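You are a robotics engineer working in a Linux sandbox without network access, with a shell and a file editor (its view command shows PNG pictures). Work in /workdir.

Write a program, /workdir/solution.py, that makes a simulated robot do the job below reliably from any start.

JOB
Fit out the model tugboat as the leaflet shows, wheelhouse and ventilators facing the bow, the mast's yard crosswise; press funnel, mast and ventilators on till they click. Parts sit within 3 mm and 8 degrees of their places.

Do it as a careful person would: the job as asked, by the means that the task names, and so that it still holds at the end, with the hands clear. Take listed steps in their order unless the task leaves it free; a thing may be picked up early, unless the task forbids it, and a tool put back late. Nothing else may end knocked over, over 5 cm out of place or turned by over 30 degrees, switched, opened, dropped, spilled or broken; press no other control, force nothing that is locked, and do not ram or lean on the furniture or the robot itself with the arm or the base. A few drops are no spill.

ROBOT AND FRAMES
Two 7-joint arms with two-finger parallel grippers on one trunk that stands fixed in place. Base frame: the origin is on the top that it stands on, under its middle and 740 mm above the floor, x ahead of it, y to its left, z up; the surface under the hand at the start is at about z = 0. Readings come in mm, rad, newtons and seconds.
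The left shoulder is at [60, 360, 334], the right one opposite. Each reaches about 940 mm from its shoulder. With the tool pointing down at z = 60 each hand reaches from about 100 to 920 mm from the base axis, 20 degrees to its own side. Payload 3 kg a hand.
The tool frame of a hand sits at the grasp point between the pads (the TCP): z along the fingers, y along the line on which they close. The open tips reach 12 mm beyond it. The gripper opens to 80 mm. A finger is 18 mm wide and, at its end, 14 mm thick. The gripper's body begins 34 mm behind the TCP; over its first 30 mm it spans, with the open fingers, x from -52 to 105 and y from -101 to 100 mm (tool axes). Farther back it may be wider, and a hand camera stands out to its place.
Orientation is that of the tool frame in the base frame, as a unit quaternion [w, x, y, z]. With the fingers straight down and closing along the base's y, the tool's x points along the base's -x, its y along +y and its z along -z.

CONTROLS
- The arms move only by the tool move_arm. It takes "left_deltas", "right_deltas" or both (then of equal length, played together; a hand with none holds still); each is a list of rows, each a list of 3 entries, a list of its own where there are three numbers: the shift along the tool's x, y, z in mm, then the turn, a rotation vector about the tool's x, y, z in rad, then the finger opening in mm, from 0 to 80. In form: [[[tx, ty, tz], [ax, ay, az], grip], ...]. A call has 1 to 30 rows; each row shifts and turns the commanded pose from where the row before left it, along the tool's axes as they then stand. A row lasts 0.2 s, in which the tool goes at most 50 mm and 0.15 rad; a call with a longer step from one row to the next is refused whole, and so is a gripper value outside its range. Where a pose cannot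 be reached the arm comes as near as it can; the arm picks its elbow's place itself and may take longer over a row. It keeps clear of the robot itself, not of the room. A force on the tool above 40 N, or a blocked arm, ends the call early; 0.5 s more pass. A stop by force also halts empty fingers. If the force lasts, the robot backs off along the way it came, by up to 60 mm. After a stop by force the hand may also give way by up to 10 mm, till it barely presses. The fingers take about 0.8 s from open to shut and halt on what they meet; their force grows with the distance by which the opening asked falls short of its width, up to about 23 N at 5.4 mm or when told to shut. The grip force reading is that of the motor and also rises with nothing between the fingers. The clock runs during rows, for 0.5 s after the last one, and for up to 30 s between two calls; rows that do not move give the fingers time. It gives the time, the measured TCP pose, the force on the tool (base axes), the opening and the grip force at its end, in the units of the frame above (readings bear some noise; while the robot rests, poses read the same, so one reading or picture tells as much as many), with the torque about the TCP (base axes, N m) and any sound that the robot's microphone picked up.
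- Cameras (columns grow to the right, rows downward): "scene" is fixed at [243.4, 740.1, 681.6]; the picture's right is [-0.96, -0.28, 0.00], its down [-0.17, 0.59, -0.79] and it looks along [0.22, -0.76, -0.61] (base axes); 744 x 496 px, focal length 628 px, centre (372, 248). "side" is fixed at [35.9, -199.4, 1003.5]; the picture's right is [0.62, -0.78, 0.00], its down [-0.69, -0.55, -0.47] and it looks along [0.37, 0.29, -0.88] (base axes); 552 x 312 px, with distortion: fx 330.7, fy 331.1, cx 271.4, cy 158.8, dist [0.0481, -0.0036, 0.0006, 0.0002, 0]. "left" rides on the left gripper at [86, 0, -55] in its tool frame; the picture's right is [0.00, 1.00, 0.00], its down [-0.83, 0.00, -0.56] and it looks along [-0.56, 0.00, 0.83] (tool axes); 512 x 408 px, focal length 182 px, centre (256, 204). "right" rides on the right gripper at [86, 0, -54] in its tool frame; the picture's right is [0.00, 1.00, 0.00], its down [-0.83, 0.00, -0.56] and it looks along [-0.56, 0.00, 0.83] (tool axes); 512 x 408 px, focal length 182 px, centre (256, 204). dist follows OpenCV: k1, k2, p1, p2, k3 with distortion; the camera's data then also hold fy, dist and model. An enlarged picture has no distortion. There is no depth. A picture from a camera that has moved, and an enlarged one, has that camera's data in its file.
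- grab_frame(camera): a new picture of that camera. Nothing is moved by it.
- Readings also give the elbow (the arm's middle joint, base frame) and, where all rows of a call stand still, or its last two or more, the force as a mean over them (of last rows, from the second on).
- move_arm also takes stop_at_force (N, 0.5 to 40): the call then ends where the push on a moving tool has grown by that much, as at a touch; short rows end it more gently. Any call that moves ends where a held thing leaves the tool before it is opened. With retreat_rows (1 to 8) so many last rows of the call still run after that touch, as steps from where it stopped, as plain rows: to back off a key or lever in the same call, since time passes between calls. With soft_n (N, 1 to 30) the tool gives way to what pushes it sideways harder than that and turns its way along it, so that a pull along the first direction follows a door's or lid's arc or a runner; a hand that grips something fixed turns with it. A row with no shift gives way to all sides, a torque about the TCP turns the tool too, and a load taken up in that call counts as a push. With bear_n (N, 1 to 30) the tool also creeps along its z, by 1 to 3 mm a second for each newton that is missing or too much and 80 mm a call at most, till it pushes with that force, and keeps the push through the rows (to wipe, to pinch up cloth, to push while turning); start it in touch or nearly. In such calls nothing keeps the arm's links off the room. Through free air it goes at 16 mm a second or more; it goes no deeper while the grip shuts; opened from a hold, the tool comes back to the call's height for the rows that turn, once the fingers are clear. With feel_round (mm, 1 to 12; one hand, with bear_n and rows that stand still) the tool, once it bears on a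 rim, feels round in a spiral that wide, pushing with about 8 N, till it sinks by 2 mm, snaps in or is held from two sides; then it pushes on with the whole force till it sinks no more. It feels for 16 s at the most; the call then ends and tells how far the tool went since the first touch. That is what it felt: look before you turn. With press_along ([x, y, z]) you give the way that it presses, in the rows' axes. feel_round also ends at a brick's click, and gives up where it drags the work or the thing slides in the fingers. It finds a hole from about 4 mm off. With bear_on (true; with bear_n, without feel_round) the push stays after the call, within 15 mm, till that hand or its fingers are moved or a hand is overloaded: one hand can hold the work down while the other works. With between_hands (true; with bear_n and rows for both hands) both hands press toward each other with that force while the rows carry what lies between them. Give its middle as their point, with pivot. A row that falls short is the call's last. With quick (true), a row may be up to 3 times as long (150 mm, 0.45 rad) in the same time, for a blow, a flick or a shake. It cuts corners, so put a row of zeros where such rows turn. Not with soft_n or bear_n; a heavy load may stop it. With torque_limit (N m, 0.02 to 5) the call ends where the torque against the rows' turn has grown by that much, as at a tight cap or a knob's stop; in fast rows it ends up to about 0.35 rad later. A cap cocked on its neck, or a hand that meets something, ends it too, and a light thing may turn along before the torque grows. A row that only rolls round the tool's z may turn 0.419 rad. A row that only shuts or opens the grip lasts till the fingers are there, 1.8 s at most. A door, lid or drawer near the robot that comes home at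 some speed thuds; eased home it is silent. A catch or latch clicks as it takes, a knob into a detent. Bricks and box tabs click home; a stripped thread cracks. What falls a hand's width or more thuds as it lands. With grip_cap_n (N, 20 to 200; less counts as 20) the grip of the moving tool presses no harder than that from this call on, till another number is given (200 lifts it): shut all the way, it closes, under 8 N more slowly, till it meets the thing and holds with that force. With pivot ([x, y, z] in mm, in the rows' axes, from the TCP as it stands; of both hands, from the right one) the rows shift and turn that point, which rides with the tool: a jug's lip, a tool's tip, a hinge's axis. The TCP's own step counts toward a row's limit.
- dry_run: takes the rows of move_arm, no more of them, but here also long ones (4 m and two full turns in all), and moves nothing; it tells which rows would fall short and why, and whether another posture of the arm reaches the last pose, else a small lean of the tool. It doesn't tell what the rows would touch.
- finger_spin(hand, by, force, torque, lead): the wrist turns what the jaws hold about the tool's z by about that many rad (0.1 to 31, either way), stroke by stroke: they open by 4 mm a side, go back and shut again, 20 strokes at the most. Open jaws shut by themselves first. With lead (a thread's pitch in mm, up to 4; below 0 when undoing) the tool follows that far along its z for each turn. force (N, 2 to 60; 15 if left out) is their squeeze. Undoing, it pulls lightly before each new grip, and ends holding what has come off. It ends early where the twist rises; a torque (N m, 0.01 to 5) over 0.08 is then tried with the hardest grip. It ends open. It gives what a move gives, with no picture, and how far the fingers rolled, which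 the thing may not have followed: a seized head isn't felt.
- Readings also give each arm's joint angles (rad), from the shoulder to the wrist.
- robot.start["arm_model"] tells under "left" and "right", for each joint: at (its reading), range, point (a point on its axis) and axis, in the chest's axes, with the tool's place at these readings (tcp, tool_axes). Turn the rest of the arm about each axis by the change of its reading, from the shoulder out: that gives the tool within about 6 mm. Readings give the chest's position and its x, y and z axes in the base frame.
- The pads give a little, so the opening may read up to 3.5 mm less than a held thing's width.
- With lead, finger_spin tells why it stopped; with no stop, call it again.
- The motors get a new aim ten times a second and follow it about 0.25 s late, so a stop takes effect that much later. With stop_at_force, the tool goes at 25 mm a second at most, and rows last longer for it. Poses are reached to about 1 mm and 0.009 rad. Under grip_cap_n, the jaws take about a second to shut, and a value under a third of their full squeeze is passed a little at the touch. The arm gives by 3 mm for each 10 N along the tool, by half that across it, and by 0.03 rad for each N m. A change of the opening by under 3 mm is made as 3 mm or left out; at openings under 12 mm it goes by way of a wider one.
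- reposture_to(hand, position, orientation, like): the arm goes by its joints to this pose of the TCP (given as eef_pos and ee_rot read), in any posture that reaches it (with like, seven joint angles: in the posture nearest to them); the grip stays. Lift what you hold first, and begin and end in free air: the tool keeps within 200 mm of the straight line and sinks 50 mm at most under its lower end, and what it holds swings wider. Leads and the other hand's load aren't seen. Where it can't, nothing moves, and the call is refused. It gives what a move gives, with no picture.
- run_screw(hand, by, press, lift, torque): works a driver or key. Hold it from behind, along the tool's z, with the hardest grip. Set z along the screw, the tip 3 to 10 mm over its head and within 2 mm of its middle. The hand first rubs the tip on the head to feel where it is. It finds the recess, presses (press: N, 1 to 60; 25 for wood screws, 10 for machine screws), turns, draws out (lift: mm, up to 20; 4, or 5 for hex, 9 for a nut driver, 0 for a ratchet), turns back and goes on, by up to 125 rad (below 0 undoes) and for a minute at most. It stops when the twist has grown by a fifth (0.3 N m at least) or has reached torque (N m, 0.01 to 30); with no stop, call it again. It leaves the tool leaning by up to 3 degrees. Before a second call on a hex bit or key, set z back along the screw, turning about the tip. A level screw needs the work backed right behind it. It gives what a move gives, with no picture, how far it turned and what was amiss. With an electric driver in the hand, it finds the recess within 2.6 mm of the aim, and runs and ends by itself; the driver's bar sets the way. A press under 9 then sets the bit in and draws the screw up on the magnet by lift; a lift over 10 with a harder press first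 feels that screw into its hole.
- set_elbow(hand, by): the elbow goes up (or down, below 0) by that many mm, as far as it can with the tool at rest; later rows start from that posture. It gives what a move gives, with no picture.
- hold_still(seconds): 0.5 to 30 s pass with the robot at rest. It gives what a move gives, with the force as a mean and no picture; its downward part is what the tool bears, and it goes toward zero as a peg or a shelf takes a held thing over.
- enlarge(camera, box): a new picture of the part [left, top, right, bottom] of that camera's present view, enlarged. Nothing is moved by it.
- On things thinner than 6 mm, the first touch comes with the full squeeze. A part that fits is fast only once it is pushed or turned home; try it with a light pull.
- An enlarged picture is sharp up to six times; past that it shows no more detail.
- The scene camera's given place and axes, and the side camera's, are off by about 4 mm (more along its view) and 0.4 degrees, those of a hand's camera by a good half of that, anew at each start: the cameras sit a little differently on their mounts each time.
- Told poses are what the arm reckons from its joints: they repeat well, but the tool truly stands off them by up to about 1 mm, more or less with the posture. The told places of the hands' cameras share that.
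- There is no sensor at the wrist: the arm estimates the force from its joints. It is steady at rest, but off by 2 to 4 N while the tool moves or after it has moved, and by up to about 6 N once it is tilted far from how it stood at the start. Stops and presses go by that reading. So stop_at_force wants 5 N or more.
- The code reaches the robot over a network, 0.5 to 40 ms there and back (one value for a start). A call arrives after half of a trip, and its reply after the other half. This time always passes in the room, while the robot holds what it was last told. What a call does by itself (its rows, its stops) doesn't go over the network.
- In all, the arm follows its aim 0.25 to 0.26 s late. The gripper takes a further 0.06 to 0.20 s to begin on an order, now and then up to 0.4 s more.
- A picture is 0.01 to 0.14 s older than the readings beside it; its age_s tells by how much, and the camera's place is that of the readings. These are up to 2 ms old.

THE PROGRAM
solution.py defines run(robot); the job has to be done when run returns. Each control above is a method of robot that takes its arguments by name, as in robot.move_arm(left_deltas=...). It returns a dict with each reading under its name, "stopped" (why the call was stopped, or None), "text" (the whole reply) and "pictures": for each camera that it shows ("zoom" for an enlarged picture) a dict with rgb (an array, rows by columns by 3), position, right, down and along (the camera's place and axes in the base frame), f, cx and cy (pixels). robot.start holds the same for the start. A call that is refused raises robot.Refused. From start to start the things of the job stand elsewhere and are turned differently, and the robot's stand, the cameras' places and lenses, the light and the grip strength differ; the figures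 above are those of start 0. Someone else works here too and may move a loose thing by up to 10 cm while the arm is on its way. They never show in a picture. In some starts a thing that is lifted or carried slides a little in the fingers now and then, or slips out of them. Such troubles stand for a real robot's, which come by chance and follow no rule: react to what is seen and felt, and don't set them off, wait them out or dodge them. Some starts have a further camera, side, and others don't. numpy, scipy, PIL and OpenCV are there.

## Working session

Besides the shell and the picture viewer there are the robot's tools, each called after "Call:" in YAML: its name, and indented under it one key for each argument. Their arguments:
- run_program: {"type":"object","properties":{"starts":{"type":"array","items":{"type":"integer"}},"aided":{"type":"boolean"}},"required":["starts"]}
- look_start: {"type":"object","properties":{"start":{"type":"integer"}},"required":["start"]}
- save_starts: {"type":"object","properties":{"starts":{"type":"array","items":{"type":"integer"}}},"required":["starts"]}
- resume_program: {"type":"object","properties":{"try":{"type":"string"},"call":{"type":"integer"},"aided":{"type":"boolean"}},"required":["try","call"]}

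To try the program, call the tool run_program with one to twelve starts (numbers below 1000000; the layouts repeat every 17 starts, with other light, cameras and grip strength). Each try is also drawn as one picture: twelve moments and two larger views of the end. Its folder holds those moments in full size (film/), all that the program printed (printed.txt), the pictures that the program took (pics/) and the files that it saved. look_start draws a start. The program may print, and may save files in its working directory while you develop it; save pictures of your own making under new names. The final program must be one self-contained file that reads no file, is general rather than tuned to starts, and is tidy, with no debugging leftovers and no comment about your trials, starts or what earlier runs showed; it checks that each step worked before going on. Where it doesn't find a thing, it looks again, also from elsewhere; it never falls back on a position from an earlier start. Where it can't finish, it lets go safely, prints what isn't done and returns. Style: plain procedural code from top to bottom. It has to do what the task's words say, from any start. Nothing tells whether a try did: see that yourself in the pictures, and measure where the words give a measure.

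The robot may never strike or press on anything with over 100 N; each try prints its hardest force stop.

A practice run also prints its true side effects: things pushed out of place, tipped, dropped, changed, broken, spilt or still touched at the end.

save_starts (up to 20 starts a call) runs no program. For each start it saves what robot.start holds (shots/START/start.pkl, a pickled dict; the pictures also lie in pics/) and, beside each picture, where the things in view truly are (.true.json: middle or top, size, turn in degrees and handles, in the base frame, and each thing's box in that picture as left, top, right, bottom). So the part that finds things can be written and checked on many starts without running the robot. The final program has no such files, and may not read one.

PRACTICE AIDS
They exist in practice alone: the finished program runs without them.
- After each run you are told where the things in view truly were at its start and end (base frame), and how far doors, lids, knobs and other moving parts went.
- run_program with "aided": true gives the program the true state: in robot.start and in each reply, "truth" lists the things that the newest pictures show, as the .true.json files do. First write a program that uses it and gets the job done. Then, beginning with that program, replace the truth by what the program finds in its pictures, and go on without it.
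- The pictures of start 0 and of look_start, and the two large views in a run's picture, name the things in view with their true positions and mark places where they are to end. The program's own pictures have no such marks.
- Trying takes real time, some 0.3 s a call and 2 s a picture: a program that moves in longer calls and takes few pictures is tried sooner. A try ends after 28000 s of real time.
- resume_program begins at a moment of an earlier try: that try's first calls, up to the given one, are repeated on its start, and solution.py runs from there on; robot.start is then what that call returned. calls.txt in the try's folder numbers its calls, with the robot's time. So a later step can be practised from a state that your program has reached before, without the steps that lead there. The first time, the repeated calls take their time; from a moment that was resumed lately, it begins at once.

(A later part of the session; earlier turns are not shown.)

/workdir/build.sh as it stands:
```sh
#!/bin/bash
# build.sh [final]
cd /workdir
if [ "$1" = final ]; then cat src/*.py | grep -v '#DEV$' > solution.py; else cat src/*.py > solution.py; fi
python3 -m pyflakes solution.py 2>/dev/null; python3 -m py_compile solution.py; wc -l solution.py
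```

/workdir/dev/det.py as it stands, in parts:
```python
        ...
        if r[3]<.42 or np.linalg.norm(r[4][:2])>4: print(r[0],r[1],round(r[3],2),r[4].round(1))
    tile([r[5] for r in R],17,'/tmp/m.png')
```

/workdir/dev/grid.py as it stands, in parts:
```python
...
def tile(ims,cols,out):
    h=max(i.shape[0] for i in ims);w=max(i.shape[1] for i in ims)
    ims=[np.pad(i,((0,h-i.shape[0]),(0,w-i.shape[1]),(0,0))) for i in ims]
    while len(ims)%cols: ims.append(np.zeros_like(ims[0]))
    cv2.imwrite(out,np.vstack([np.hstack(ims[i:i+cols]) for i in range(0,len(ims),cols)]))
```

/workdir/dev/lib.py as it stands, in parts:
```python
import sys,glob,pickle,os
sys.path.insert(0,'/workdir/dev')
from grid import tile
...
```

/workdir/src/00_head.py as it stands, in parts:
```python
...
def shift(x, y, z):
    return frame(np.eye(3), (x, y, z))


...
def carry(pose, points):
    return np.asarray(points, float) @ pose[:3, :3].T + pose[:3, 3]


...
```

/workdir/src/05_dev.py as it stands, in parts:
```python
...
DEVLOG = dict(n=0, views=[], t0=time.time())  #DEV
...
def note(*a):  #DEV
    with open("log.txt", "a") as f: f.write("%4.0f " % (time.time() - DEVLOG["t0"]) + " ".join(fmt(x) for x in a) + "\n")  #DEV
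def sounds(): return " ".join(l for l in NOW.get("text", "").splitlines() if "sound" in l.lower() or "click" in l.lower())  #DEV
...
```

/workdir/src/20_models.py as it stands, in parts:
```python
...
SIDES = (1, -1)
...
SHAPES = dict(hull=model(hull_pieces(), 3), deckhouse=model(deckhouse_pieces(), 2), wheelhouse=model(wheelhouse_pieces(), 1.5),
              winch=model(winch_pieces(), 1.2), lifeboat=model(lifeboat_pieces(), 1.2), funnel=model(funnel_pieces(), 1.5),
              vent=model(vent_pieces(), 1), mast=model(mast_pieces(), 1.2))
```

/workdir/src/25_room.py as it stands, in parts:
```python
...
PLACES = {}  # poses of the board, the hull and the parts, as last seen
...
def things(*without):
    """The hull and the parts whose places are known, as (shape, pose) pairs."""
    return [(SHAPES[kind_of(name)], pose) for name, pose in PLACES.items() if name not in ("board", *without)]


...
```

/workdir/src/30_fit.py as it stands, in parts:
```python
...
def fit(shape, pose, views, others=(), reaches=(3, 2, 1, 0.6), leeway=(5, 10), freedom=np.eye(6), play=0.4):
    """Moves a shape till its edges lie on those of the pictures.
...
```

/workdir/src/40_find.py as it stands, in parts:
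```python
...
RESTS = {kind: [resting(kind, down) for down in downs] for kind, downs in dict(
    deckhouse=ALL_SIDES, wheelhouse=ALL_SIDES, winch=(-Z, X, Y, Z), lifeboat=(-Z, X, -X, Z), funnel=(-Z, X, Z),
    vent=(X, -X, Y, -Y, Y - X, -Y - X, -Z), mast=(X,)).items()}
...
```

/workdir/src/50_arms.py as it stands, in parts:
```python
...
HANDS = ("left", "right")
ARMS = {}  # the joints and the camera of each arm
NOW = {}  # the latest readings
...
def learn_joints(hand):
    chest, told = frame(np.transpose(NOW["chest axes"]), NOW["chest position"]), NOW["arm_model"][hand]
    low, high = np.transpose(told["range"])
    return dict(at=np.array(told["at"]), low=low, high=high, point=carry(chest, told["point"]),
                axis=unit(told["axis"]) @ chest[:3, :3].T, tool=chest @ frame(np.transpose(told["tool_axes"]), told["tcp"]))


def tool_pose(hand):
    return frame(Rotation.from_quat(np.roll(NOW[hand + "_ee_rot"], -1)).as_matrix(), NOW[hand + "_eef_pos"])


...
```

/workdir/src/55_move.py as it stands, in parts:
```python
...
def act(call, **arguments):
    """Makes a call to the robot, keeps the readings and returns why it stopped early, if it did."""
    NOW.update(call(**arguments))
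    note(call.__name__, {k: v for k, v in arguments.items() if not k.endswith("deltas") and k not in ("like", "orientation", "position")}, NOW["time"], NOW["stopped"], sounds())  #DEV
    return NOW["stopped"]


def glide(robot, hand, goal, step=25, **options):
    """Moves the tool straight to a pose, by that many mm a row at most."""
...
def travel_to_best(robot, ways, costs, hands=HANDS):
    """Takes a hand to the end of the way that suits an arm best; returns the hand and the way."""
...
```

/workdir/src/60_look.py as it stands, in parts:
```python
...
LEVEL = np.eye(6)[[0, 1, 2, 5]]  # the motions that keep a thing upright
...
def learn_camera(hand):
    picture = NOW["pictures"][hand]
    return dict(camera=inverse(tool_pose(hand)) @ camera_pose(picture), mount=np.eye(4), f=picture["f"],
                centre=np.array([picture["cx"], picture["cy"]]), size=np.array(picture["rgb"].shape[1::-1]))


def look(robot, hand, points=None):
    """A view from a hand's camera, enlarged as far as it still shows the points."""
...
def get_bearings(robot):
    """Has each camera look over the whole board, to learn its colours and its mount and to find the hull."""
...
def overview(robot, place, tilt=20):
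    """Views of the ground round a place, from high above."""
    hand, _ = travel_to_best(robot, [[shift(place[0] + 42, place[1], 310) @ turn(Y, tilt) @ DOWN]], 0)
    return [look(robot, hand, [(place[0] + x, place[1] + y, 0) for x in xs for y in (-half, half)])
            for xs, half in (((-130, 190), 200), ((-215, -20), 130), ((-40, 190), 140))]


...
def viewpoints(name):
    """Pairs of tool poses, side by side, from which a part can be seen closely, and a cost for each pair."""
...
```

Call:
run_program:
  starts: [0,1,5]
  aided: true

```text
start 0: the program ran to its end; ended at 104 s after 69 calls; force stops 0; side effects: none; picture: runs/010_start0/film.png
truly, at the start (base frame, mm): deckhouse middle [242.0, 92.0, 27.0], turned 15.0 degrees; wheelhouse middle [288.0, -250.0, 34.0], turned 122.0 degrees; towing winch middle [446.0, -273.0, 24.0], turned 34.0 degrees; lifeboat middle [253.0, -137.0, 23.0], turned -148.0 degrees; funnel middle [406.0, 280.0, 20.0], turned 168.0 degrees; cowl ventilator middle [370.0, 265.0, 16.0], turned 126.0 degrees; cowl ventilator middle [256.0, 22.0, 16.0], turned 22.0 degrees; mast middle [237.0, -52.0, 14.0], turned -133.0 degrees; tugboat leaflet middle [614.0, 0.0, 133.0], turned -89.0 degrees; tugboat hull middle [410.0, -9.0, 47.0], turned -90.0 degrees; green project board middle [355.0, -9.0, 9.0], turned -90.0 degrees
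truly, at the end (base frame, mm): deckhouse middle [242.0, 92.0, 27.0], turned 15.0 degrees; wheelhouse middle [288.0, -250.0, 34.0], turned 122.0 degrees; towing winch middle [446.0, -273.0, 24.0], turned 34.0 degrees; lifeboat middle [253.0, -137.0, 23.0], turned -148.0 degrees; funnel middle [406.0, 280.0, 20.0], turned 168.0 degrees; cowl ventilator middle [370.0, 265.0, 16.0], turned 126.0 degrees; cowl ventilator middle [256.0, 22.0, 16.0], turned 22.0 degrees; mast middle [237.0, -52.0, 14.0], turned -133.0 degrees; green project board middle [355.0, -9.0, 9.0], turned -90.0 degrees; tugboat hull middle [410.0, -9.0, 47.0], turned -90.0 degrees; tugboat leaflet middle [614.0, 0.0, 133.0], turned -89.0 degrees

start 1: the program ran to its end; ended at 112 s after 75 calls; force stops 0; side effects: none; picture: runs/010_start1/film.png
truly, at the start (base frame, mm): deckhouse middle [307.0, 91.0, 27.0], turned -91.0 degrees; wheelhouse middle [198.0, 46.0, 30.0], turned 132.0 degrees; towing winch middle [508.0, -227.0, 20.0], turned 76.0 degrees; lifeboat middle [258.0, -167.0, 23.0], turned 30.0 degrees; funnel middle [334.0, 312.0, 23.0], turned -35.0 degrees; cowl ventilator middle [302.0, 215.0, 16.0], turned -140.0 degrees; cowl ventilator middle [437.0, 305.0, 16.0], turned -165.0 degrees; mast middle [395.0, -195.0, 14.0], turned 30.0 degrees; tugboat leaflet middle [619.0, 54.0, 133.0], turned -87.0 degrees; tugboat hull middle [410.0, 41.0, 47.0], turned -90.0 degrees; green project board middle [355.0, 41.0, 9.0], turned -90.0 degrees
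truly, at the end (base frame, mm): deckhouse middle [307.0, 91.0, 27.0], turned -91.0 degrees; wheelhouse middle [198.0, 46.0, 30.0], turned 132.0 degrees; towing winch middle [508.0, -227.0, 20.0], turned 76.0 degrees; lifeboat middle [258.0, -167.0, 23.0], turned 30.0 degrees; funnel middle [334.0, 312.0, 23.0], turned -35.0 degrees; cowl ventilator middle [302.0, 215.0, 16.0], turned -140.0 degrees; cowl ventilator middle [437.0, 305.0, 16.0], turned -165.0 degrees; mast middle [395.0, -195.0, 14.0], turned 30.0 degrees; tugboat hull middle [410.0, 41.0, 47.0], turned -90.0 degrees; green project board middle [355.0, 41.0, 9.0], turned -90.0 degrees; tugboat leaflet middle [619.0, 54.0, 133.0], turned -87.0 degrees

start 5: the program ran to its end; ended at 100 s after 66 calls; force stops 0; side effects: none; picture: runs/010_start5/film.png
truly, at the start (base frame, mm): deckhouse middle [162.0, 124.0, 25.0], turned 24.0 degrees; wheelhouse middle [179.0, -144.0, 34.0], turned 95.0 degrees; towing winch middle [253.0, -113.0, 24.0], turned -65.0 degrees; lifeboat middle [283.0, -421.0, 23.0], turned 88.0 degrees; funnel middle [440.0, 61.0, 23.0], turned -160.0 degrees; cowl ventilator middle [335.0, 104.0, 16.0], turned -116.0 degrees; cowl ventilator middle [385.0, 109.0, 16.0], turned 122.0 degrees; mast middle [243.0, -378.0, 14.0], turned 31.0 degrees; tugboat leaflet middle [575.0, -159.0, 133.0], turned -90.0 degrees; tugboat hull middle [360.0, -159.0, 47.0], turned -90.0 degrees; green project board middle [305.0, -159.0, 9.0], turned -90.0 degrees
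truly, at the end (base frame, mm): deckhouse middle [162.0, 124.0, 25.0], turned 24.0 degrees; wheelhouse middle [179.0, -144.0, 34.0], turned 95.0 degrees; towing winch middle [253.0, -113.0, 24.0], turned -65.0 degrees; lifeboat middle [283.0, -421.0, 23.0], turned 88.0 degrees; funnel middle [440.0, 61.0, 23.0], turned -160.0 degrees; cowl ventilator middle [335.0, 104.0, 16.0], turned -116.0 degrees; cowl ventilator middle [385.0, 109.0, 16.0], turned 122.0 degrees; mast middle [243.0, -378.0, 14.0], turned 31.0 degrees; tugboat hull middle [360.0, -159.0, 47.0], turned -90.0 degrees; green project board middle [305.0, -159.0, 9.0], turned -90.0 degrees; tugboat leaflet middle [575.0, -159.0, 133.0], turned -90.0 degrees
```

```bash
cd /workdir/runs; grep -v -e reposture -e move_arm 010_start0/log.txt; grep -v -e reposture -e move_arm 010_start1/log.txt | grep -v survey; grep -v -e reposture -e move_arm 010_start5/log.txt| grep -v survey; sed -n 1,12p 010_start0/log.txt; cat > ../dev/m.py <<'E'
import sys,glob,cv2,numpy as np
sys.path.insert(0,'/workdir/dev')
from grid import tile
cols=int(sys.argv[1]);h=int(sys.argv[2]);F=[f for a in sys.argv[3:] for f in sorted(glob.glob(a))]
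ims=[]
for f in F:
    im=cv2.imread(f);im=cv2.resize(im,None,fx=h/im.shape[0],fy=h/im.shape[0],interpolation=cv2.INTER_AREA)
    cv2.putText(im,f.split('/')[-1][:-4],(2,11),0,0.38,(0,255,255),1,cv2.LINE_AA);ims.append(im)
W=max(i.shape[1] for i in ims)
if len({i.shape[1] for i in ims})>1:
    rows=[[]];lim=cols*min(i.shape[1] for i in ims)
    for i in ims:
        if sum(x.shape[1] for x in rows[-1])+i.shape[1]>lim+4: rows.append([])
        rows[-1].append(i)
    cv2.imwrite('/tmp/m.png',np.vstack([np.pad(np.hstack(r),((0,0),(0,lim+4-sum(x.shape[1] for x in r)),(0,0))) for r in rows]))
else: tile(ims,cols,'/tmp/m.png')
E
python3 ../dev/m.py 3 150 '010_start0/s0*.jpg'
```

```text
   3 call {} 1.10 None 
   4 call {'hand': 'right'} 3.10 None 
   6 call {'hand': 'right'} 5.10 None 
   8 call {'hand': 'left'} 7.20 None 
   9 call {'hand': 'left'} 8.40 None 
  11 mount left [ 0.51  1.44 -2.53] 0.56
  12 board [354.87  -8.     0.  ] -0.00 hull 320.25 [409.08  -7.63  76.  ] 0.00 0.63
  14 call {'hand': 'left'} 11.30 None 
  16 call {'hand': 'left'} 12.90 None 
  18 call {'hand': 'right'} 14.40 None 
  19 call {'hand': 'right'} 16.00 None 
  21 mount right [-0.78  0.91  2.29] 0.49
  22 board [354.12  -7.83   0.  ] 0.00 hull 316.05 [407.77  -8.46  76.  ] -0.01 0.65
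  24 call {'hand': 'right'} 18.30 None 
  27 call {'hand': 'right'} 19.90 None 
  31 call {'hand': 'right'} 21.60 None 
  33 call {'hand': 'right'} 22.90 None 
  35 call {'hand': 'left'} 25.00 None 
  39 call {'hand': 'left'} 26.60 None 
  82 survey deckhouse 0.56 [240.8 93.5 8.9|-0.6 0.6 -165.1]
  83 survey funnel 0.70 [395.5 249.1 26.1|-69.1 77.6 43.9]
 100 survey wheelhouse 0.49 [285.9 -247.5 8.7|2.1 2.3 -58.4]
 102 survey lifeboat 0.78 [249.9 -136.1 9.9|0.2 4.2 32.0]
 114 survey winch 0.51 [444.8 -271.6 9.2|0.6 0.5 33.8]
 126 survey mast 0.42 [223.0 7.8 16.9|64.0 73.9 -55.5]
 138 survey vent 1 0.45 [272.7 30.2 16.9|114.6 19.0 -113.3]
 149 survey vent 2 0.44 [499.0 104.9 15.2|91.8 -19.7 18.3]
 165 call {'hand': 'left'} 58.90 None 
 167 call {} 60.30 None 
 169 inspect deckhouse 0.60 [240.8 92.7 9.3|0.5 0.4 -165.2]
 172 call {'hand': 'left'} 64.10 None 
 174 call {'hand': 'left'} 65.40 None 
 176 call {} 66.80 None 
 177 inspect wheelhouse 0.19 [286.3 -249.0 9.3|0.7 0.5 -58.3]
 177 setback wheelhouse it is not where it was seen
 180 call {'hand': 'left'} 70.20 None 
 182 call {'hand': 'left'} 72.40 None 
 184 call {} 73.80 None 
 185 inspect funnel 0.75 [394.8 248.8 26.3|-66.5 80.6 46.8]
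 188 call {'hand': 'left'} 77.50 None 
 190 call {'hand': 'left'} 79.10 None 
 192 call {} 81.30 None 
 193 inspect vent 1 0.49 [272.4 28.9 16.8|115.3 22.5 -115.3]
 195 call {'hand': 'left'} 84.00 None 
 197 call {} 85.40 None 
 198 inspect vent 2 0.24 [497.6 87.8 16.2|91.1 -1.9 0.5]
 198 setback vent 2 it is not where it was seen
 200 call {'hand': 'left'} 88.20 None 
 201 call {'hand': 'left'} 89.80 None 
 203 call {'hand': 'right'} 92.10 None 
 204 call {'hand': 'right'} 93.60 None 
 206 call {} 95.00 None 
 208 inspect winch 0.59 [444.6 -272.6 9.1|-0.4 -0.2 -146.0]
 211 call {'hand': 'right'} 98.80 None 
 213 call {} 100.20 None 
 215 inspect lifeboat 0.67 [252.1 -138.0 9.5|1.3 -1.7 32.2]
 217 call {'hand': 'right'} 102.80 None 
 219 call {} 104.20 None 
 220 inspect mast 0.49 [222.4 4.6 16.9|63.7 73.9 -55.5]
   3 call {'hand': 'right'} 1.70 None 
   5 call {'hand': 'right'} 3.90 None 
   6 call {'hand': 'left'} 5.20 None 
   8 call {'hand': 'left'} 6.80 None 
   9 mount left [-1.71  1.56 -1.48] 0.53
  10 board [354.27  40.16   0.  ] 0.00 hull 316.66 [408.99  40.58  76.  ] -0.00 0.70
  12 call {'hand': 'left'} 8.90 None 
  13 call {'hand': 'left'} 10.50 None 
  16 call {'hand': 'right'} 12.70 None 
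  17 call {'hand': 'right'} 14.20 None 
  18 mount right [ 0.15 -0.11  1.07] 0.54
  20 board [353.58  40.6    0.  ] -0.00 hull 313.02 [406.79  41.06  76.  ] -0.01 0.62
  21 call {'hand': 'right'} 16.30 None 
  25 call {'hand': 'right'} 17.70 None 
  30 call {'hand': 'right'} 20.20 None 
  31 call {'hand': 'right'} 21.60 None 
  34 call {'hand': 'left'} 23.10 None 
  38 call {'hand': 'left'} 24.90 None 
 158 call {'hand': 'left'} 56.30 None 
 160 call {} 57.70 None 
 163 inspect deckhouse 0.66 [305.7 92.0 9.2|0.2 0.2 89.1]
 166 call {'hand': 'left'} 61.20 None 
 167 call {} 62.60 None 
 169 inspect wheelhouse 0.55 [202.8 46.9 6.2|5.6 -12.5 -46.7]
 173 call {'hand': 'left'} 66.00 None 
 174 call {'hand': 'left'} 67.50 None 
 175 call {'hand': 'right'} 69.90 None 
 177 call {'hand': 'right'} 71.30 None 
 178 call {'hand': 'right'} 73.60 None 
 181 call {} 75.70 None 
 183 inspect funnel 0.69 [312.8 285.1 23.4|-39.5 84.5 41.2]
 185 call {'hand': 'right'} 79.20 None 
 187 call {} 80.60 None 
 188 inspect vent 1 0.48 [286.3 202.7 16.9|-30.8 85.6 31.6]
 191 call {'hand': 'right'} 83.30 None 
 192 call {} 84.70 None 
 194 inspect vent 2 0.60 [418.6 300.7 16.9|-11.5 89.0 11.7]
 195 call {} 86.80 None 
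 196 call {'hand': 'right'} 88.00 None 
 197 call {'hand': 'right'} 89.50 None 
 199 call {'hand': 'right'} 90.90 None 
 200 call {'hand': 'right'} 92.30 None 
 200 call {'hand': 'right'} 93.60 None 
 202 call {'hand': 'left'} 95.10 None 
 203 call {'hand': 'left'} 97.20 None 
 204 call {'hand': 'left'} 98.70 None 
 205 call {'hand': 'left'} 100.90 None 
 207 call {} 103.00 None 
 209 inspect winch 0.58 [503.4 -227.1 6.1|-17.4 14.7 -103.4]
 211 call {'hand': 'left'} 105.80 None 
 213 call {} 107.40 None 
 215 inspect lifeboat 0.69 [257.0 -165.8 9.0|0.1 0.0 -150.0]
 218 call {'hand': 'left'} 110.20 None 
 219 call {} 111.60 None 
 221 inspect mast 0.56 [389.8 -253.3 16.4|-66.2 75.3 67.9]
   3 call {'hand': 'right'} 2.10 None 
   4 call {'hand': 'right'} 3.30 None 
   5 call {'hand': 'left'} 4.70 None 
   7 call {'hand': 'left'} 6.00 None 
   8 mount left [-0.42  1.55  3.05] 0.49
   9 board [ 303.85 -157.63    0.  ] -0.01 hull 321.60 [ 358.88 -156.33   76.  ] 0.02 0.62
  11 call {'hand': 'left'} 8.30 None 
  13 call {'hand': 'left'} 9.90 None 
  15 call {'hand': 'right'} 12.10 None 
  17 call {'hand': 'right'} 13.70 None 
  18 mount right [-1.37 -0.29  0.45] 0.54
  19 board [ 303.2  -158.94    0.  ] -0.00 hull 319.85 [ 358.3  -159.13   76.  ] 0.01 0.67
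  21 call {'hand': 'right'} 15.90 None 
  23 call {'hand': 'right'} 17.50 None 
  27 call {'hand': 'right'} 19.20 None 
  31 call {'hand': 'right'} 20.80 None 
  32 call {'hand': 'left'} 22.10 None 
  34 call {'hand': 'left'} 23.60 None 
  39 call {'hand': 'left'} 25.80 None 
 162 call {'hand': 'left'} 57.30 None 
 164 call {'hand': 'left'} 59.50 None 
 165 call {'hand': 'right'} 61.30 None 
 167 call {'hand': 'right'} 63.10 None 
 169 call {} 64.60 None 
 171 inspect deckhouse 0.76 [162.6 118.6 7.6|5.2 -24.5 -154.3]
 174 call {'hand': 'right'} 68.30 None 
 176 call {} 69.70 None 
 178 inspect funnel 0.68 [428.3 93.6 23.3|48.7 84.3 -66.0]
 180 call {'hand': 'right'} 72.50 None 
 182 call {} 73.80 None 
 184 inspect vent 1 0.19 [217.8 182.2 6.2|-28.1 96.9 -121.0]
 184 setback vent 1 it is not where it was seen
 186 call {'hand': 'right'} 76.50 None 
 188 call {} 77.90 None 
 189 inspect vent 2 0.50 [372.4 123.2 14.2|34.1 77.7 -42.1]
 192 call {'hand': 'right'} 81.30 None 
 194 call {} 82.60 None 
 195 inspect winch 0.41 [253.7 -113.6 8.2|1.1 -0.6 -65.3]
 195 setback winch it is not where it was seen
 197 call {'hand': 'right'} 85.50 None 
 198 call {'hand': 'right'} 87.20 None 
 200 call {} 88.50 None 
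 201 inspect lifeboat 0.88 [281.3 -420.6 9.1|0.1 0.3 -91.9]
 203 call {'hand': 'right'} 91.40 None 
 204 call {'hand': 'left'} 93.00 None 
 206 call {'hand': 'left'} 95.20 None 
 208 call {'hand': 'left'} 97.40 None 
 210 call {} 99.50 None 
 211 inspect mast 0.16 [242.1 -439.9 19.9|-76.6 68.7 64.7]
 211 setback mast it is not where it was seen
   3 call {} 1.10 None 
   4 call {'hand': 'right'} 3.10 None 
   6 call {'hand': 'right'} 5.10 None 
   8 call {'hand': 'left'} 7.20 None 
   9 call {'hand': 'left'} 8.40 None 
  11 mount left [ 0.51  1.44 -2.53] 0.56
  12 board [354.87  -8.     0.  ] -0.00 hull 320.25 [409.08  -7.63  76.  ] 0.00 0.63
  14 call {'hand': 'left'} 11.30 None 
  16 call {'hand': 'left'} 12.90 None 
  18 call {'hand': 'right'} 14.40 None 
  19 call {'hand': 'right'} 16.00 None 
  21 mount right [-0.78  0.91  2.29] 0.49
```

View /tmp/m.png

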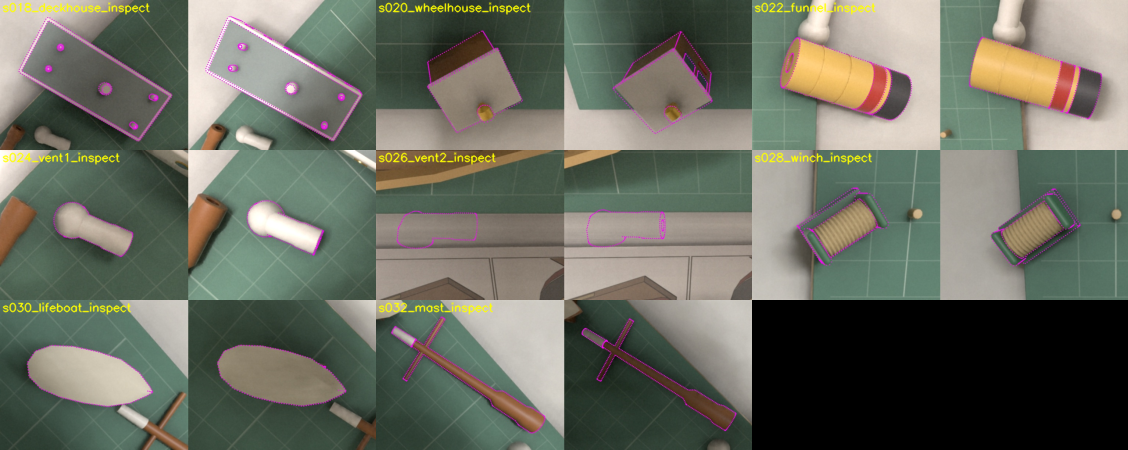

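```bash
cd /workdir; sed -i 's/note(call.__name__, {k: v for k, v in arguments.items() if not k.endswith("deltas") and k not in ("like", "orientation", "position")}, NOW\["time"\], NOW\["stopped"\], sounds())  #DEV/calllog(arguments)  #DEV/' src/55_move.py
cat >> src/05_dev.py <<'E'
def calllog(arguments):  #DEV
    hand = arguments.get("hand") or ("left" if "left_deltas" in arguments else "right")  #DEV
    extra = {k: v for k, v in arguments.items() if not k.endswith("deltas") and k not in ("like", "orientation", "position", "hand")}  #DEV
    note("!" if NOW["stopped"] or sounds() else "~", "rep" if "like" in arguments else "mov", hand[0], "t%.1f" % NOW["time"], tool_pose(hand), "F", np.array(NOW[hand + "_wrist_force"]), "g", NOW[hand + "_finger_gap"], extra or "", NOW["stopped"] or "", sounds())  #DEV
E
cat > src/90_run.py <<'E'
KIND={'deckhouse':'deckhouse','wheelhouse':'wheelhouse','towing winch':'winch','lifeboat':'lifeboat','funnel':'funnel','cowl ventilator':'vent','mast':'mast'}
def run(robot):
    NOW.update(robot.start)
    T=list(robot.start["truth"])
    for hand in HANDS:
        ARMS[hand] = dict(learn_joints(hand), **learn_camera(hand), grip=80)
    get_bearings(robot)
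    n0=DEVLOG["n"];views=[]
    for y in (-270, -90, 270, 90):
        views+=overview(robot, carry(PLACES["board"], (0, y, 0)))
        for h in HANDS: T+=robot.grab_frame(camera=h)["truth"] if abs(tool_pose(h)[2,3]-310)<20 else []
    PLACES["hull"] = fit(SHAPES["hull"], PLACES["hull"], views, things("hull"), (4, 3, 2, 1.5), (3, 1), LEVEL, 1)[0]
    U=[]
    for t in T[::-1]:
        if t["name"] in KIND and not any(u["name"]==t["name"] and np.linalg.norm(np.subtract(u["centre"],t["centre"]))<5 for u in U): U.append(t)
    U.sort(key=lambda t:t["centre"][1]);index=dict(survey=[v["n"] for v in views],close=[],truth=U,places=dict(PLACES))
    for i,t in enumerate(U):
        PLACES[KIND[t["name"]]+" %d"%i]=shift(*np.subtract(t["centre"],SHAPES[KIND[t["name"]]]["middle"]))@np.eye(4) if KIND[t["name"]] not in ("mast","funnel") else shift(*t["centre"][:2],9)@RESTS["mast"][0]
    for i,t in enumerate(U):
        k=KIND[t["name"]];name=k+" %d"%i
        try:
            hand, pair = travel_to_best(robot, *viewpoints(name))
            r=SHAPES[k]["radius"]+12;c=np.array(t["centre"],float);pts=[c+s*r*a for s in SIDES for a in (X,Y)]
            a=look(robot,hand,pts);glide(robot,hand,pair[0]);b=look(robot,hand,pts)
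            index["close"].append((k,c,a["n"],b["n"]))
        except Setback as e:
            note("setback", name, e)
    pickle.dump(index, open("index.pkl", "wb"))
E
./build.sh
```

```text
1191 solution.py
```

Call:
run_program:
  starts: [17,18,19,20,21,22,23,24,25,26,27,29]
  aided: true

```text
start 17: the program ran to its end; ended at 70 s after 80 calls; force stops 0; side effects: none; picture: runs/011_start17/film.png
truly, at the start (base frame, mm): deckhouse middle [242.0, 92.0, 27.0], turned 15.0 degrees; wheelhouse middle [288.0, -250.0, 34.0], turned 122.0 degrees; towing winch middle [446.0, -273.0, 24.0], turned 34.0 degrees; lifeboat middle [253.0, -137.0, 23.0], turned -148.0 degrees; funnel middle [406.0, 280.0, 20.0], turned 168.0 degrees; cowl ventilator middle [370.0, 265.0, 16.0], turned 126.0 degrees; cowl ventilator middle [256.0, 21.0, 16.0], turned 22.0 degrees; mast middle [237.0, -52.0, 14.0], turned -133.0 degrees; tugboat leaflet middle [614.0, 0.0, 133.0], turned -89.0 degrees; tugboat hull middle [410.0, -9.0, 47.0], turned -90.0 degrees
truly, at the end (base frame, mm): deckhouse middle [242.0, 92.0, 27.0], turned 15.0 degrees; wheelhouse middle [288.0, -250.0, 34.0], turned 122.0 degrees; towing winch middle [446.0, -273.0, 24.0], turned 34.0 degrees; lifeboat middle [253.0, -137.0, 23.0], turned -148.0 degrees; funnel middle [406.0, 280.0, 20.0], turned 168.0 degrees; cowl ventilator middle [370.0, 265.0, 16.0], turned 126.0 degrees; cowl ventilator middle [256.0, 21.0, 16.0], turned 22.0 degrees; mast middle [237.0, -52.0, 14.0], turned -133.0 degrees; tugboat hull middle [410.0, -9.0, 47.0], turned -90.0 degrees; green project board middle [355.0, -9.0, 9.0], turned -90.0 degrees; tugboat leaflet middle [614.0, 0.0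, 133.0], turned -89.0 degrees

start 18: the program ran to its end; ended at 77 s after 80 calls; force stops 0; side effects: none; picture: runs/011_start18/film.png
truly, at the start (base frame, mm): deckhouse middle [307.0, 91.0, 27.0], turned -91.0 degrees; wheelhouse middle [198.0, 46.0, 30.0], turned 132.0 degrees; towing winch middle [508.0, -227.0, 20.0], turned 76.0 degrees; lifeboat middle [258.0, -167.0, 23.0], turned 30.0 degrees; funnel middle [334.0, 312.0, 23.0], turned -35.0 degrees; cowl ventilator middle [302.0, 215.0, 16.0], turned -140.0 degrees; cowl ventilator middle [437.0, 305.0, 16.0], turned -165.0 degrees; mast middle [395.0, -195.0, 14.0], turned 30.0 degrees; tugboat leaflet middle [619.0, 54.0, 133.0], turned -87.0 degrees; tugboat hull middle [410.0, 41.0, 47.0], turned -90.0 degrees; green project board middle [355.0, 41.0, 9.0], turned -90.0 degrees
truly, at the end (base frame, mm): deckhouse middle [307.0, 91.0, 27.0], turned -91.0 degrees; wheelhouse middle [198.0, 46.0, 30.0], turned 132.0 degrees; towing winch middle [508.0, -227.0, 20.0], turned 76.0 degrees; lifeboat middle [258.0, -167.0, 23.0], turned 30.0 degrees; funnel middle [334.0, 312.0, 23.0], turned -35.0 degrees; cowl ventilator middle [302.0, 215.0, 16.0], turned -140.0 degrees; cowl ventilator middle [437.0, 305.0, 16.0], turned -165.0 degrees; mast middle [395.0, -195.0, 14.0], turned 30.0 degrees; tugboat hull middle [410.0, 41.0, 47.0], turned -90.0 degrees; green project board middle [355.0, 41.0, 9.0], turned -90.0 degrees; tugboat leaflet middle [619.0, 54.0, 133.0], turned -87.0 degrees

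start 19: the program crashed; ended at 31 s after 40 calls; force stops 0; side effects: none; picture: runs/011_start19/film.png
truly, at the start (base frame, mm): deckhouse middle [203.0, 52.0, 27.0], turned 106.0 degrees; wheelhouse middle [230.0, -229.0, 34.0], turned -162.0 degrees; towing winch middle [276.0, -129.0, 24.0], turned 75.0 degrees; lifeboat middle [226.0, -304.0, 23.0], turned -44.0 degrees; funnel middle [287.0, 195.0, 23.0], turned 24.0 degrees; cowl ventilator middle [277.0, -14.0, 16.0], turned -129.0 degrees; cowl ventilator middle [286.0, 47.0, 16.0], turned 0.0 degrees; mast middle [287.0, -308.0, 14.0], turned -96.0 degrees; tugboat leaflet middle [560.0, -102.0, 133.0], turned -91.0 degrees; tugboat hull middle [360.0, -59.0, 47.0], turned -90.0 degrees; green project board middle [305.0, -59.0, 9.0], turned -90.0 degrees
truly, at the end (base frame, mm): deckhouse middle [203.0, 52.0, 27.0], turned 106.0 degrees; wheelhouse middle [230.0, -229.0, 34.0], turned -162.0 degrees; towing winch middle [276.0, -129.0, 24.0], turned 75.0 degrees; lifeboat middle [226.0, -304.0, 23.0], turned -44.0 degrees; funnel middle [287.0, 195.0, 23.0], turned 24.0 degrees; cowl ventilator middle [277.0, -14.0, 16.0], turned -129.0 degrees; cowl ventilator middle [286.0, 47.0, 16.0], turned 0.0 degrees; mast middle [287.0, -308.0, 14.0], turned -96.0 degrees; tugboat hull middle [360.0, -59.0, 47.0], turned -90.0 degrees; green project board middle [305.0, -59.0, 9.0], turned -90.0 degrees; tugboat leaflet middle [560.0, -102.0, 133.0], turned -91.0 degrees
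Traceback (most recent call last):
  File "solution.py", line 1185, in run
    hand, pair = travel_to_best(robot, *viewpoints(name))
                 ~~~~~~~~~~~~~~^^^^^^^^^^^^^^^^^^^^^^^^^^
  File "solution.py", line 861, in travel_to_best
    travel(robot, hand, posture)
    ~~~~~~^^^^^^^^^^^^^^^^^^^^^^
  File "solution.py", line 849, in travel
    swing_to(robot, hand, posture)
    ~~~~~~~~^^^^^^^^^^^^^^^^^^^^^^
  File "solution.py", line 832, in swing_to
    if act(robot.reposture_to, hand=hand, position=tool[:3, 3].tolist(), like=step.tolist(),
       ~~~^^^^^^^^^^^^^^^^^^^^^^^^^^^^^^^^^^^^^^^^^^^^^^^^^^^^^^^^^^^^^^^^^^^^^^^^^^^^^^^^^^
  File "solution.py", line 760, in act
    NOW.update(call(**arguments))
               ~~~~^^^^^^^^^^^^^
Refused: it found no way there; nothing moved

start 20: the program crashed; ended at 3 s after 2 calls; force stops 1, the hardest at 40 N; side effects: none; picture: runs/011_start20/film.png
truly, at the start (base frame, mm): deckhouse middle [205.0, 221.0, 25.0], turned -108.0 degrees; wheelhouse middle [229.0, -58.0, 34.0], turned -39.0 degrees; towing winch middle [286.0, -212.0, 24.0], turned 138.0 degrees; lifeboat middle [306.0, -39.0, 23.0], turned 47.0 degrees; funnel middle [330.0, 175.0, 23.0], turned -84.0 degrees; cowl ventilator middle [174.0, 138.0, 7.0], turned 2.0 degrees; cowl ventilator middle [285.0, 97.0, 16.0], turned -151.0 degrees; mast middle [233.0, -232.0, 14.0], turned 118.0 degrees; tugboat leaflet middle [615.0, -29.0, 133.0], turned -89.0 degrees; tugboat hull middle [410.0, -9.0, 47.0], turned -90.0 degrees
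truly, at the end (base frame, mm): deckhouse middle [205.0, 221.0, 25.0], turned -108.0 degrees; wheelhouse middle [229.0, -58.0, 34.0], turned -39.0 degrees; towing winch middle [286.0, -212.0, 24.0], turned 138.0 degrees; lifeboat middle [306.0, -39.0, 23.0], turned 47.0 degrees; funnel middle [330.0, 175.0, 23.0], turned -84.0 degrees; cowl ventilator middle [174.0, 138.0, 7.0], turned 2.0 degrees; cowl ventilator middle [285.0, 97.0, 16.0], turned -151.0 degrees; mast middle [233.0, -232.0, 14.0], turned 118.0 degrees; tugboat leaflet middle [615.0, -29.0, 133.0], turned -89.0 degrees
Traceback (most recent call last):
  File "solution.py", line 1170, in run
    get_bearings(robot)
    ~~~~~~~~~~~~^^^^^^^
  File "solution.py", line 956, in get_bearings
    travel_to_best(robot, [[shift(x, y, 350) @ turn(Y, 10) @ DOWN]], 0, [hand])
    ~~~~~~~~~~~~~~^^^^^^^^^^^^^^^^^^^^^^^^^^^^^^^^^^^^^^^^^^^^^^^^^^^^^^^^^^^^^
  File "solution.py", line 861, in travel_to_best
    travel(robot, hand, posture)
    ~~~~~~^^^^^^^^^^^^^^^^^^^^^^
  File "solution.py", line 848, in travel
    park(robot, HANDS[hand == "left"])
    ~~~~^^^^^^^^^^^^^^^^^^^^^^^^^^^^^^
  File "solution.py", line 844, in park
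    swing_to(robot, hand, postures_for(hand, [[home]], scene(*LOAD))[0][0])
    ~~~~~~~~^^^^^^^^^^^^^^^^^^^^^^^^^^^^^^^^^^^^^^^^^^^^^^^^^^^^^^^^^^^^^^^
  File "solution.py", line 834, in swing_to
    raise Setback("the arm met something on its way")
<run_path>.Setback: the arm met something on its way

start 21: the program crashed; ended at 2 s after 1 calls; force stops 1, the hardest at 40 N; side effects: none; picture: runs/011_start21/film.png
truly, at the start (base frame, mm): deckhouse middle [418.0, 221.0, 26.0], turned -110.0 degrees; wheelhouse middle [484.0, -292.0, 34.0], turned -16.0 degrees; towing winch middle [332.0, -181.0, 24.0], turned -16.0 degrees; lifeboat middle [284.0, -291.0, 23.0], turned -97.0 degrees; funnel middle [156.0, -22.0, 14.0], turned 2.0 degrees; cowl ventilator middle [220.0, -80.0, 16.0], turned -11.0 degrees; cowl ventilator middle [224.0, 211.0, 16.0], turned -67.0 degrees; mast middle [258.0, -186.0, 14.0], turned -97.0 degrees; tugboat leaflet middle [627.0, -29.0, 133.0], turned -91.0 degrees; tugboat hull middle [410.0, -59.0, 47.0], turned -90.0 degrees
truly, at the end (base frame, mm): deckhouse middle [418.0, 221.0, 26.0], turned -110.0 degrees; wheelhouse middle [484.0, -292.0, 34.0], turned -16.0 degrees; towing winch middle [332.0, -181.0, 24.0], turned -16.0 degrees; lifeboat middle [284.0, -291.0, 23.0], turned -97.0 degrees; funnel middle [156.0, -22.0, 14.0], turned 2.0 degrees; cowl ventilator middle [220.0, -80.0, 16.0], turned -11.0 degrees; cowl ventilator middle [224.0, 211.0, 16.0], turned -67.0 degrees; mast middle [258.0, -186.0, 14.0], turned -97.0 degrees; tugboat leaflet middle [627.0, -29.0, 133.0], turned -91.0 degrees
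Traceback (most recent call last):
  File "solution.py", line 1170, in run
    get_bearings(robot)
    ~~~~~~~~~~~~^^^^^^^
  File "solution.py", line 956, in get_bearings
    travel_to_best(robot, [[shift(x, y, 350) @ turn(Y, 10) @ DOWN]], 0, [hand])
    ~~~~~~~~~~~~~~^^^^^^^^^^^^^^^^^^^^^^^^^^^^^^^^^^^^^^^^^^^^^^^^^^^^^^^^^^^^^
  File "solution.py", line 861, in travel_to_best
    travel(robot, hand, posture)
    ~~~~~~^^^^^^^^^^^^^^^^^^^^^^
  File "solution.py", line 848, in travel
    park(robot, HANDS[hand == "left"])
    ~~~~^^^^^^^^^^^^^^^^^^^^^^^^^^^^^^
  File "solution.py", line 844, in park
    swing_to(robot, hand, postures_for(hand, [[home]], scene(*LOAD))[0][0])
    ~~~~~~~~^^^^^^^^^^^^^^^^^^^^^^^^^^^^^^^^^^^^^^^^^^^^^^^^^^^^^^^^^^^^^^^
  File "solution.py", line 834, in swing_to
    raise Setback("the arm met something on its way")
<run_path>.Setback: the arm met something on its way

start 22: the program ran to its end; ended at 72 s after 77 calls; force stops 0; side effects: none; picture: runs/011_start22/film.png
truly, at the start (base frame, mm): deckhouse middle [162.0, 124.0, 25.0], turned 24.0 degrees; wheelhouse middle [179.0, -144.0, 34.0], turned 95.0 degrees; towing winch middle [253.0, -113.0, 24.0], turned -65.0 degrees; lifeboat middle [283.0, -421.0, 23.0], turned 88.0 degrees; funnel middle [440.0, 61.0, 23.0], turned -160.0 degrees; cowl ventilator middle [335.0, 104.0, 16.0], turned -116.0 degrees; cowl ventilator middle [385.0, 109.0, 16.0], turned 122.0 degrees; mast middle [242.0, -378.0, 14.0], turned 31.0 degrees; tugboat leaflet middle [575.0, -159.0, 133.0], turned -90.0 degrees; tugboat hull middle [360.0, -159.0, 47.0], turned -90.0 degrees
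truly, at the end (base frame, mm): deckhouse middle [162.0, 124.0, 25.0], turned 24.0 degrees; wheelhouse middle [179.0, -144.0, 34.0], turned 95.0 degrees; towing winch middle [253.0, -113.0, 24.0], turned -65.0 degrees; lifeboat middle [283.0, -421.0, 23.0], turned 88.0 degrees; funnel middle [440.0, 61.0, 23.0], turned -160.0 degrees; cowl ventilator middle [335.0, 104.0, 16.0], turned -116.0 degrees; cowl ventilator middle [385.0, 109.0, 16.0], turned 122.0 degrees; mast middle [242.0, -378.0, 14.0], turned 31.0 degrees; green project board middle [305.0, -159.0, 9.0], turned -90.0 degrees; tugboat hull middle [360.0, -159.0, 47.0], turned -90.0 degrees

start 23: the program ran to its end; ended at 81 s after 83 calls; force stops 0; side effects: none; picture: runs/011_start23/film.png
truly, at the start (base frame, mm): deckhouse middle [247.0, 72.0, 27.0], turned -179.0 degrees; wheelhouse middle [312.0, -71.0, 34.0], turned 83.0 degrees; towing winch middle [243.0, -233.0, 24.0], turned 111.0 degrees; lifeboat middle [197.0, -171.0, 10.0], turned 172.0 degrees; funnel middle [314.0, 173.0, 23.0], turned -52.0 degrees; cowl ventilator middle [518.0, 292.0, 7.0], turned -113.0 degrees; cowl ventilator middle [279.0, 276.0, 12.0], turned 90.0 degrees; mast middle [474.0, -268.0, 13.0], turned -97.0 degrees; tugboat leaflet middle [624.0, 5.0, 133.0], turned -91.0 degrees; tugboat hull middle [410.0, -9.0, 47.0], turned -90.0 degrees; green project board middle [355.0, -9.0, 9.0], turned -90.0 degrees
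truly, at the end (base frame, mm): deckhouse middle [247.0, 72.0, 27.0], turned -179.0 degrees; wheelhouse middle [312.0, -71.0, 34.0], turned 83.0 degrees; towing winch middle [243.0, -233.0, 24.0], turned 111.0 degrees; lifeboat middle [197.0, -171.0, 10.0], turned 172.0 degrees; funnel middle [314.0, 173.0, 23.0], turned -52.0 degrees; cowl ventilator middle [518.0, 292.0, 7.0], turned -113.0 degrees; cowl ventilator middle [279.0, 276.0, 12.0], turned 90.0 degrees; mast middle [474.0, -268.0, 13.0], turned -97.0 degrees; tugboat leaflet middle [624.0, 5.0, 133.0], turned -91.0 degrees; tugboat hull middle [410.0, -9.0, 47.0], turned -90.0 degrees; green project board middle [355.0, -9.0, 9.0], turned -90.0 degrees

start 24: the program ran to its end; ended at 63 s after 74 calls; force stops 0; side effects: none; picture: runs/011_start24/film.png
truly, at the start (base frame, mm): deckhouse middle [205.0, -16.0, 25.0], turned 164.0 degrees; wheelhouse middle [475.0, -397.0, 31.0], turned -55.0 degrees; towing winch middle [204.0, -228.0, 21.0], turned 131.0 degrees; lifeboat middle [369.0, -399.0, 18.0], turned 36.0 degrees; funnel middle [512.0, 241.0, 14.0], turned -107.0 degrees; cowl ventilator middle [264.0, 86.0, 16.0], turned -71.0 degrees; cowl ventilator middle [233.0, 122.0, 16.0], turned 172.0 degrees; mast middle [328.0, -280.0, 14.0], turned -51.0 degrees; tugboat hull middle [410.0, -109.0, 47.0], turned -90.0 degrees; tugboat leaflet middle [614.0, -97.0, 133.0], turned -89.0 degrees; green project board middle [355.0, -109.0, 9.0], turned -90.0 degrees
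truly, at the end (base frame, mm): deckhouse middle [205.0, -16.0, 25.0], turned 164.0 degrees; wheelhouse middle [475.0, -397.0, 31.0], turned -55.0 degrees; towing winch middle [204.0, -228.0, 21.0], turned 131.0 degrees; lifeboat middle [369.0, -399.0, 18.0], turned 36.0 degrees; funnel middle [512.0, 241.0, 14.0], turned -107.0 degrees; cowl ventilator middle [264.0, 86.0, 16.0], turned -71.0 degrees; cowl ventilator middle [233.0, 122.0, 16.0], turned 172.0 degrees; mast middle [328.0, -280.0, 14.0], turned -51.0 degrees; tugboat leaflet middle [614.0, -97.0, 133.0], turned -89.0 degrees; tugboat hull middle [410.0, -109.0, 47.0], turned -90.0 degrees; green project board middle [355.0, -109.0, 9.0], turned -90.0 degrees

start 25: the program ran to its end; ended at 68 s after 75 calls; force stops 0; side effects: none; picture: runs/011_start25/film.png
truly, at the start (base frame, mm): deckhouse middle [179.0, -20.0, 27.0], turned -115.0 degrees; wheelhouse middle [197.0, -307.0, 34.0], turned 167.0 degrees; towing winch middle [247.0, -209.0, 24.0], turned -128.0 degrees; lifeboat middle [186.0, -191.0, 23.0], turned 173.0 degrees; funnel middle [322.0, 188.0, 23.0], turned -80.0 degrees; cowl ventilator middle [169.0, 153.0, 16.0], turned -125.0 degrees; cowl ventilator middle [221.0, 221.0, 13.0], turned 101.0 degrees; mast middle [394.0, -326.0, 14.0], turned -91.0 degrees; tugboat leaflet middle [569.0, -41.0, 133.0], turned -87.0 degrees; tugboat hull middle [360.0, -59.0, 47.0], turned -90.0 degrees
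truly, at the end (base frame, mm): deckhouse middle [179.0, -20.0, 27.0], turned -115.0 degrees; wheelhouse middle [197.0, -307.0, 34.0], turned 167.0 degrees; towing winch middle [247.0, -209.0, 24.0], turned -128.0 degrees; lifeboat middle [186.0, -191.0, 23.0], turned 173.0 degrees; funnel middle [322.0, 188.0, 23.0], turned -80.0 degrees; cowl ventilator middle [169.0, 153.0, 16.0], turned -125.0 degrees; cowl ventilator middle [221.0, 221.0, 13.0], turned 101.0 degrees; mast middle [394.0, -326.0, 14.0], turned -91.0 degrees; green project board middle [305.0, -59.0, 9.0], turned -90.0 degrees; tugboat hull middle [360.0, -59.0, 47.0], turned -90.0 degrees; tugboat leaflet middle [569.0, -41.0, 133.0], turned -87.0 degrees

start 26: the program crashed; ended at 4 s after 3 calls; force stops 0; side effects: none; picture: runs/011_start26/film.png
truly, at the start (base frame, mm): deckhouse middle [175.0, 59.0, 27.0], turned 141.0 degrees; wheelhouse middle [262.0, 171.0, 34.0], turned -50.0 degrees; towing winch middle [273.0, 36.0, 24.0], turned 20.0 degrees; lifeboat middle [181.0, -170.0, 23.0], turned 99.0 degrees; funnel middle [177.0, 256.0, 23.0], turned -76.0 degrees; cowl ventilator middle [277.0, -11.0, 16.0], turned 129.0 degrees; cowl ventilator middle [154.0, 203.0, 12.0], turned 180.0 degrees; mast middle [250.0, -195.0, 14.0], turned -70.0 degrees; tugboat leaflet middle [569.0, -37.0, 133.0], turned -93.0 degrees; tugboat hull middle [360.0, -9.0, 47.0], turned -90.0 degrees; green project board middle [305.0, -9.0, 9.0], turned -90.0 degrees
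truly, at the end (base frame, mm): deckhouse middle [175.0, 59.0, 27.0], turned 141.0 degrees; wheelhouse middle [262.0, 171.0, 34.0], turned -50.0 degrees; towing winch middle [273.0, 36.0, 24.0], turned 20.0 degrees; lifeboat middle [181.0, -170.0, 23.0], turned 99.0 degrees; funnel middle [177.0, 256.0, 23.0], turned -76.0 degrees; cowl ventilator middle [277.0, -11.0, 16.0], turned 129.0 degrees; cowl ventilator middle [154.0, 203.0, 12.0], turned 180.0 degrees; mast middle [250.0, -195.0, 14.0], turned -70.0 degrees; tugboat leaflet middle [569.0, -37.0, 133.0], turned -93.0 degrees
Traceback (most recent call last):
  File "solution.py", line 1170, in run
    get_bearings(robot)
    ~~~~~~~~~~~~^^^^^^^
  File "solution.py", line 956, in get_bearings
    travel_to_best(robot, [[shift(x, y, 350) @ turn(Y, 10) @ DOWN]], 0, [hand])
    ~~~~~~~~~~~~~~^^^^^^^^^^^^^^^^^^^^^^^^^^^^^^^^^^^^^^^^^^^^^^^^^^^^^^^^^^^^^
  File "solution.py", line 861, in travel_to_best
    travel(robot, hand, posture)
    ~~~~~~^^^^^^^^^^^^^^^^^^^^^^
  File "solution.py", line 848, in travel
    park(robot, HANDS[hand == "left"])
    ~~~~^^^^^^^^^^^^^^^^^^^^^^^^^^^^^^
  File "solution.py", line 844, in park
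    swing_to(robot, hand, postures_for(hand, [[home]], scene(*LOAD))[0][0])
    ~~~~~~~~^^^^^^^^^^^^^^^^^^^^^^^^^^^^^^^^^^^^^^^^^^^^^^^^^^^^^^^^^^^^^^^
  File "solution.py", line 834, in swing_to
    raise Setback("the arm met something on its way")
<run_path>.Setback: the arm met something on its way

start 27: the program ran to its end; ended at 72 s after 77 calls; force stops 0; side effects: none; picture: runs/011_start27/film.png
truly, at the start (base frame, mm): deckhouse middle [258.0, 117.0, 27.0], turned -51.0 degrees; wheelhouse middle [298.0, -89.0, 34.0], turned 109.0 degrees; towing winch middle [534.0, -255.0, 11.0], turned 23.0 degrees; lifeboat middle [256.0, -188.0, 23.0], turned -96.0 degrees; funnel middle [407.0, 220.0, 23.0], turned -66.0 degrees; cowl ventilator middle [473.0, 242.0, 16.0], turned -5.0 degrees; cowl ventilator middle [303.0, 256.0, 16.0], turned 124.0 degrees; mast middle [210.0, -99.0, 11.0], turned 177.0 degrees; tugboat leaflet middle [619.0, 33.0, 133.0], turned -87.0 degrees; tugboat hull middle [410.0, -9.0, 47.0], turned -90.0 degrees; green project board middle [355.0, -9.0, 9.0], turned -90.0 degrees
truly, at the end (base frame, mm): deckhouse middle [258.0, 117.0, 27.0], turned -51.0 degrees; wheelhouse middle [298.0, -89.0, 34.0], turned 109.0 degrees; towing winch middle [534.0, -255.0, 11.0], turned 23.0 degrees; lifeboat middle [256.0, -188.0, 23.0], turned -96.0 degrees; funnel middle [407.0, 220.0, 23.0], turned -66.0 degrees; cowl ventilator middle [473.0, 242.0, 16.0], turned -5.0 degrees; cowl ventilator middle [303.0, 256.0, 16.0], turned 124.0 degrees; mast middle [210.0, -99.0, 11.0], turned 177.0 degrees; tugboat hull middle [410.0, -9.0, 47.0], turned -90.0 degrees; green project board middle [355.0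, -9.0, 9.0], turned -90.0 degrees; tugboat leaflet middle [619.0, 33.0, 133.0], turned -87.0 degrees

start 29: the program crashed; ended at 20 s after 15 calls; force stops 0; side effects: none; picture: runs/011_start29/film.png
truly, at the start (base frame, mm): deckhouse middle [130.0, 84.0, 27.0], turned -129.0 degrees; wheelhouse middle [99.0, -65.0, 30.0], turned -128.0 degrees; towing winch middle [244.0, -276.0, 24.0], turned 98.0 degrees; lifeboat middle [193.0, -184.0, 23.0], turned 16.0 degrees; funnel middle [224.0, 212.0, 23.0], turned -81.0 degrees; cowl ventilator middle [235.0, 260.0, 16.0], turned 142.0 degrees; cowl ventilator middle [269.0, 286.0, 7.0], turned 101.0 degrees; mast middle [117.0, -172.0, 12.0], turned -116.0 degrees; tugboat leaflet middle [519.0, 11.0, 133.0], turned -87.0 degrees; tugboat hull middle [310.0, -9.0, 47.0], turned -90.0 degrees
truly, at the end (base frame, mm): deckhouse middle [130.0, 84.0, 27.0], turned -129.0 degrees; wheelhouse middle [99.0, -65.0, 30.0], turned -128.0 degrees; towing winch middle [244.0, -276.0, 24.0], turned 98.0 degrees; lifeboat middle [193.0, -184.0, 23.0], turned 16.0 degrees; funnel middle [224.0, 212.0, 23.0], turned -81.0 degrees; cowl ventilator middle [235.0, 260.0, 16.0], turned 142.0 degrees; cowl ventilator middle [269.0, 286.0, 7.0], turned 101.0 degrees; mast middle [117.0, -172.0, 12.0], turned -116.0 degrees
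Traceback (most recent call last):
  File "solution.py", line 1173, in run
    views+=overview(robot, carry(PLACES["board"], (0, y, 0)))
           ~~~~~~~~^^^^^^^^^^^^^^^^^^^^^^^^^^^^^^^^^^^^^^^^^^
  File "solution.py", line 967, in overview
    hand, _ = travel_to_best(robot, [[shift(place[0] + 42, place[1], 310) @ turn(Y, tilt) @ DOWN]], 0)
              ~~~~~~~~~~~~~~^^^^^^^^^^^^^^^^^^^^^^^^^^^^^^^^^^^^^^^^^^^^^^^^^^^^^^^^^^^^^^^^^^^^^^^^^^
  File "solution.py", line 861, in travel_to_best
    travel(robot, hand, posture)
    ~~~~~~^^^^^^^^^^^^^^^^^^^^^^
  File "solution.py", line 849, in travel
    swing_to(robot, hand, posture)
    ~~~~~~~~^^^^^^^^^^^^^^^^^^^^^^
  File "solution.py", line 834, in swing_to
    raise Setback("the arm met something on its way")
<run_path>.Setback: the arm met something on its way
```

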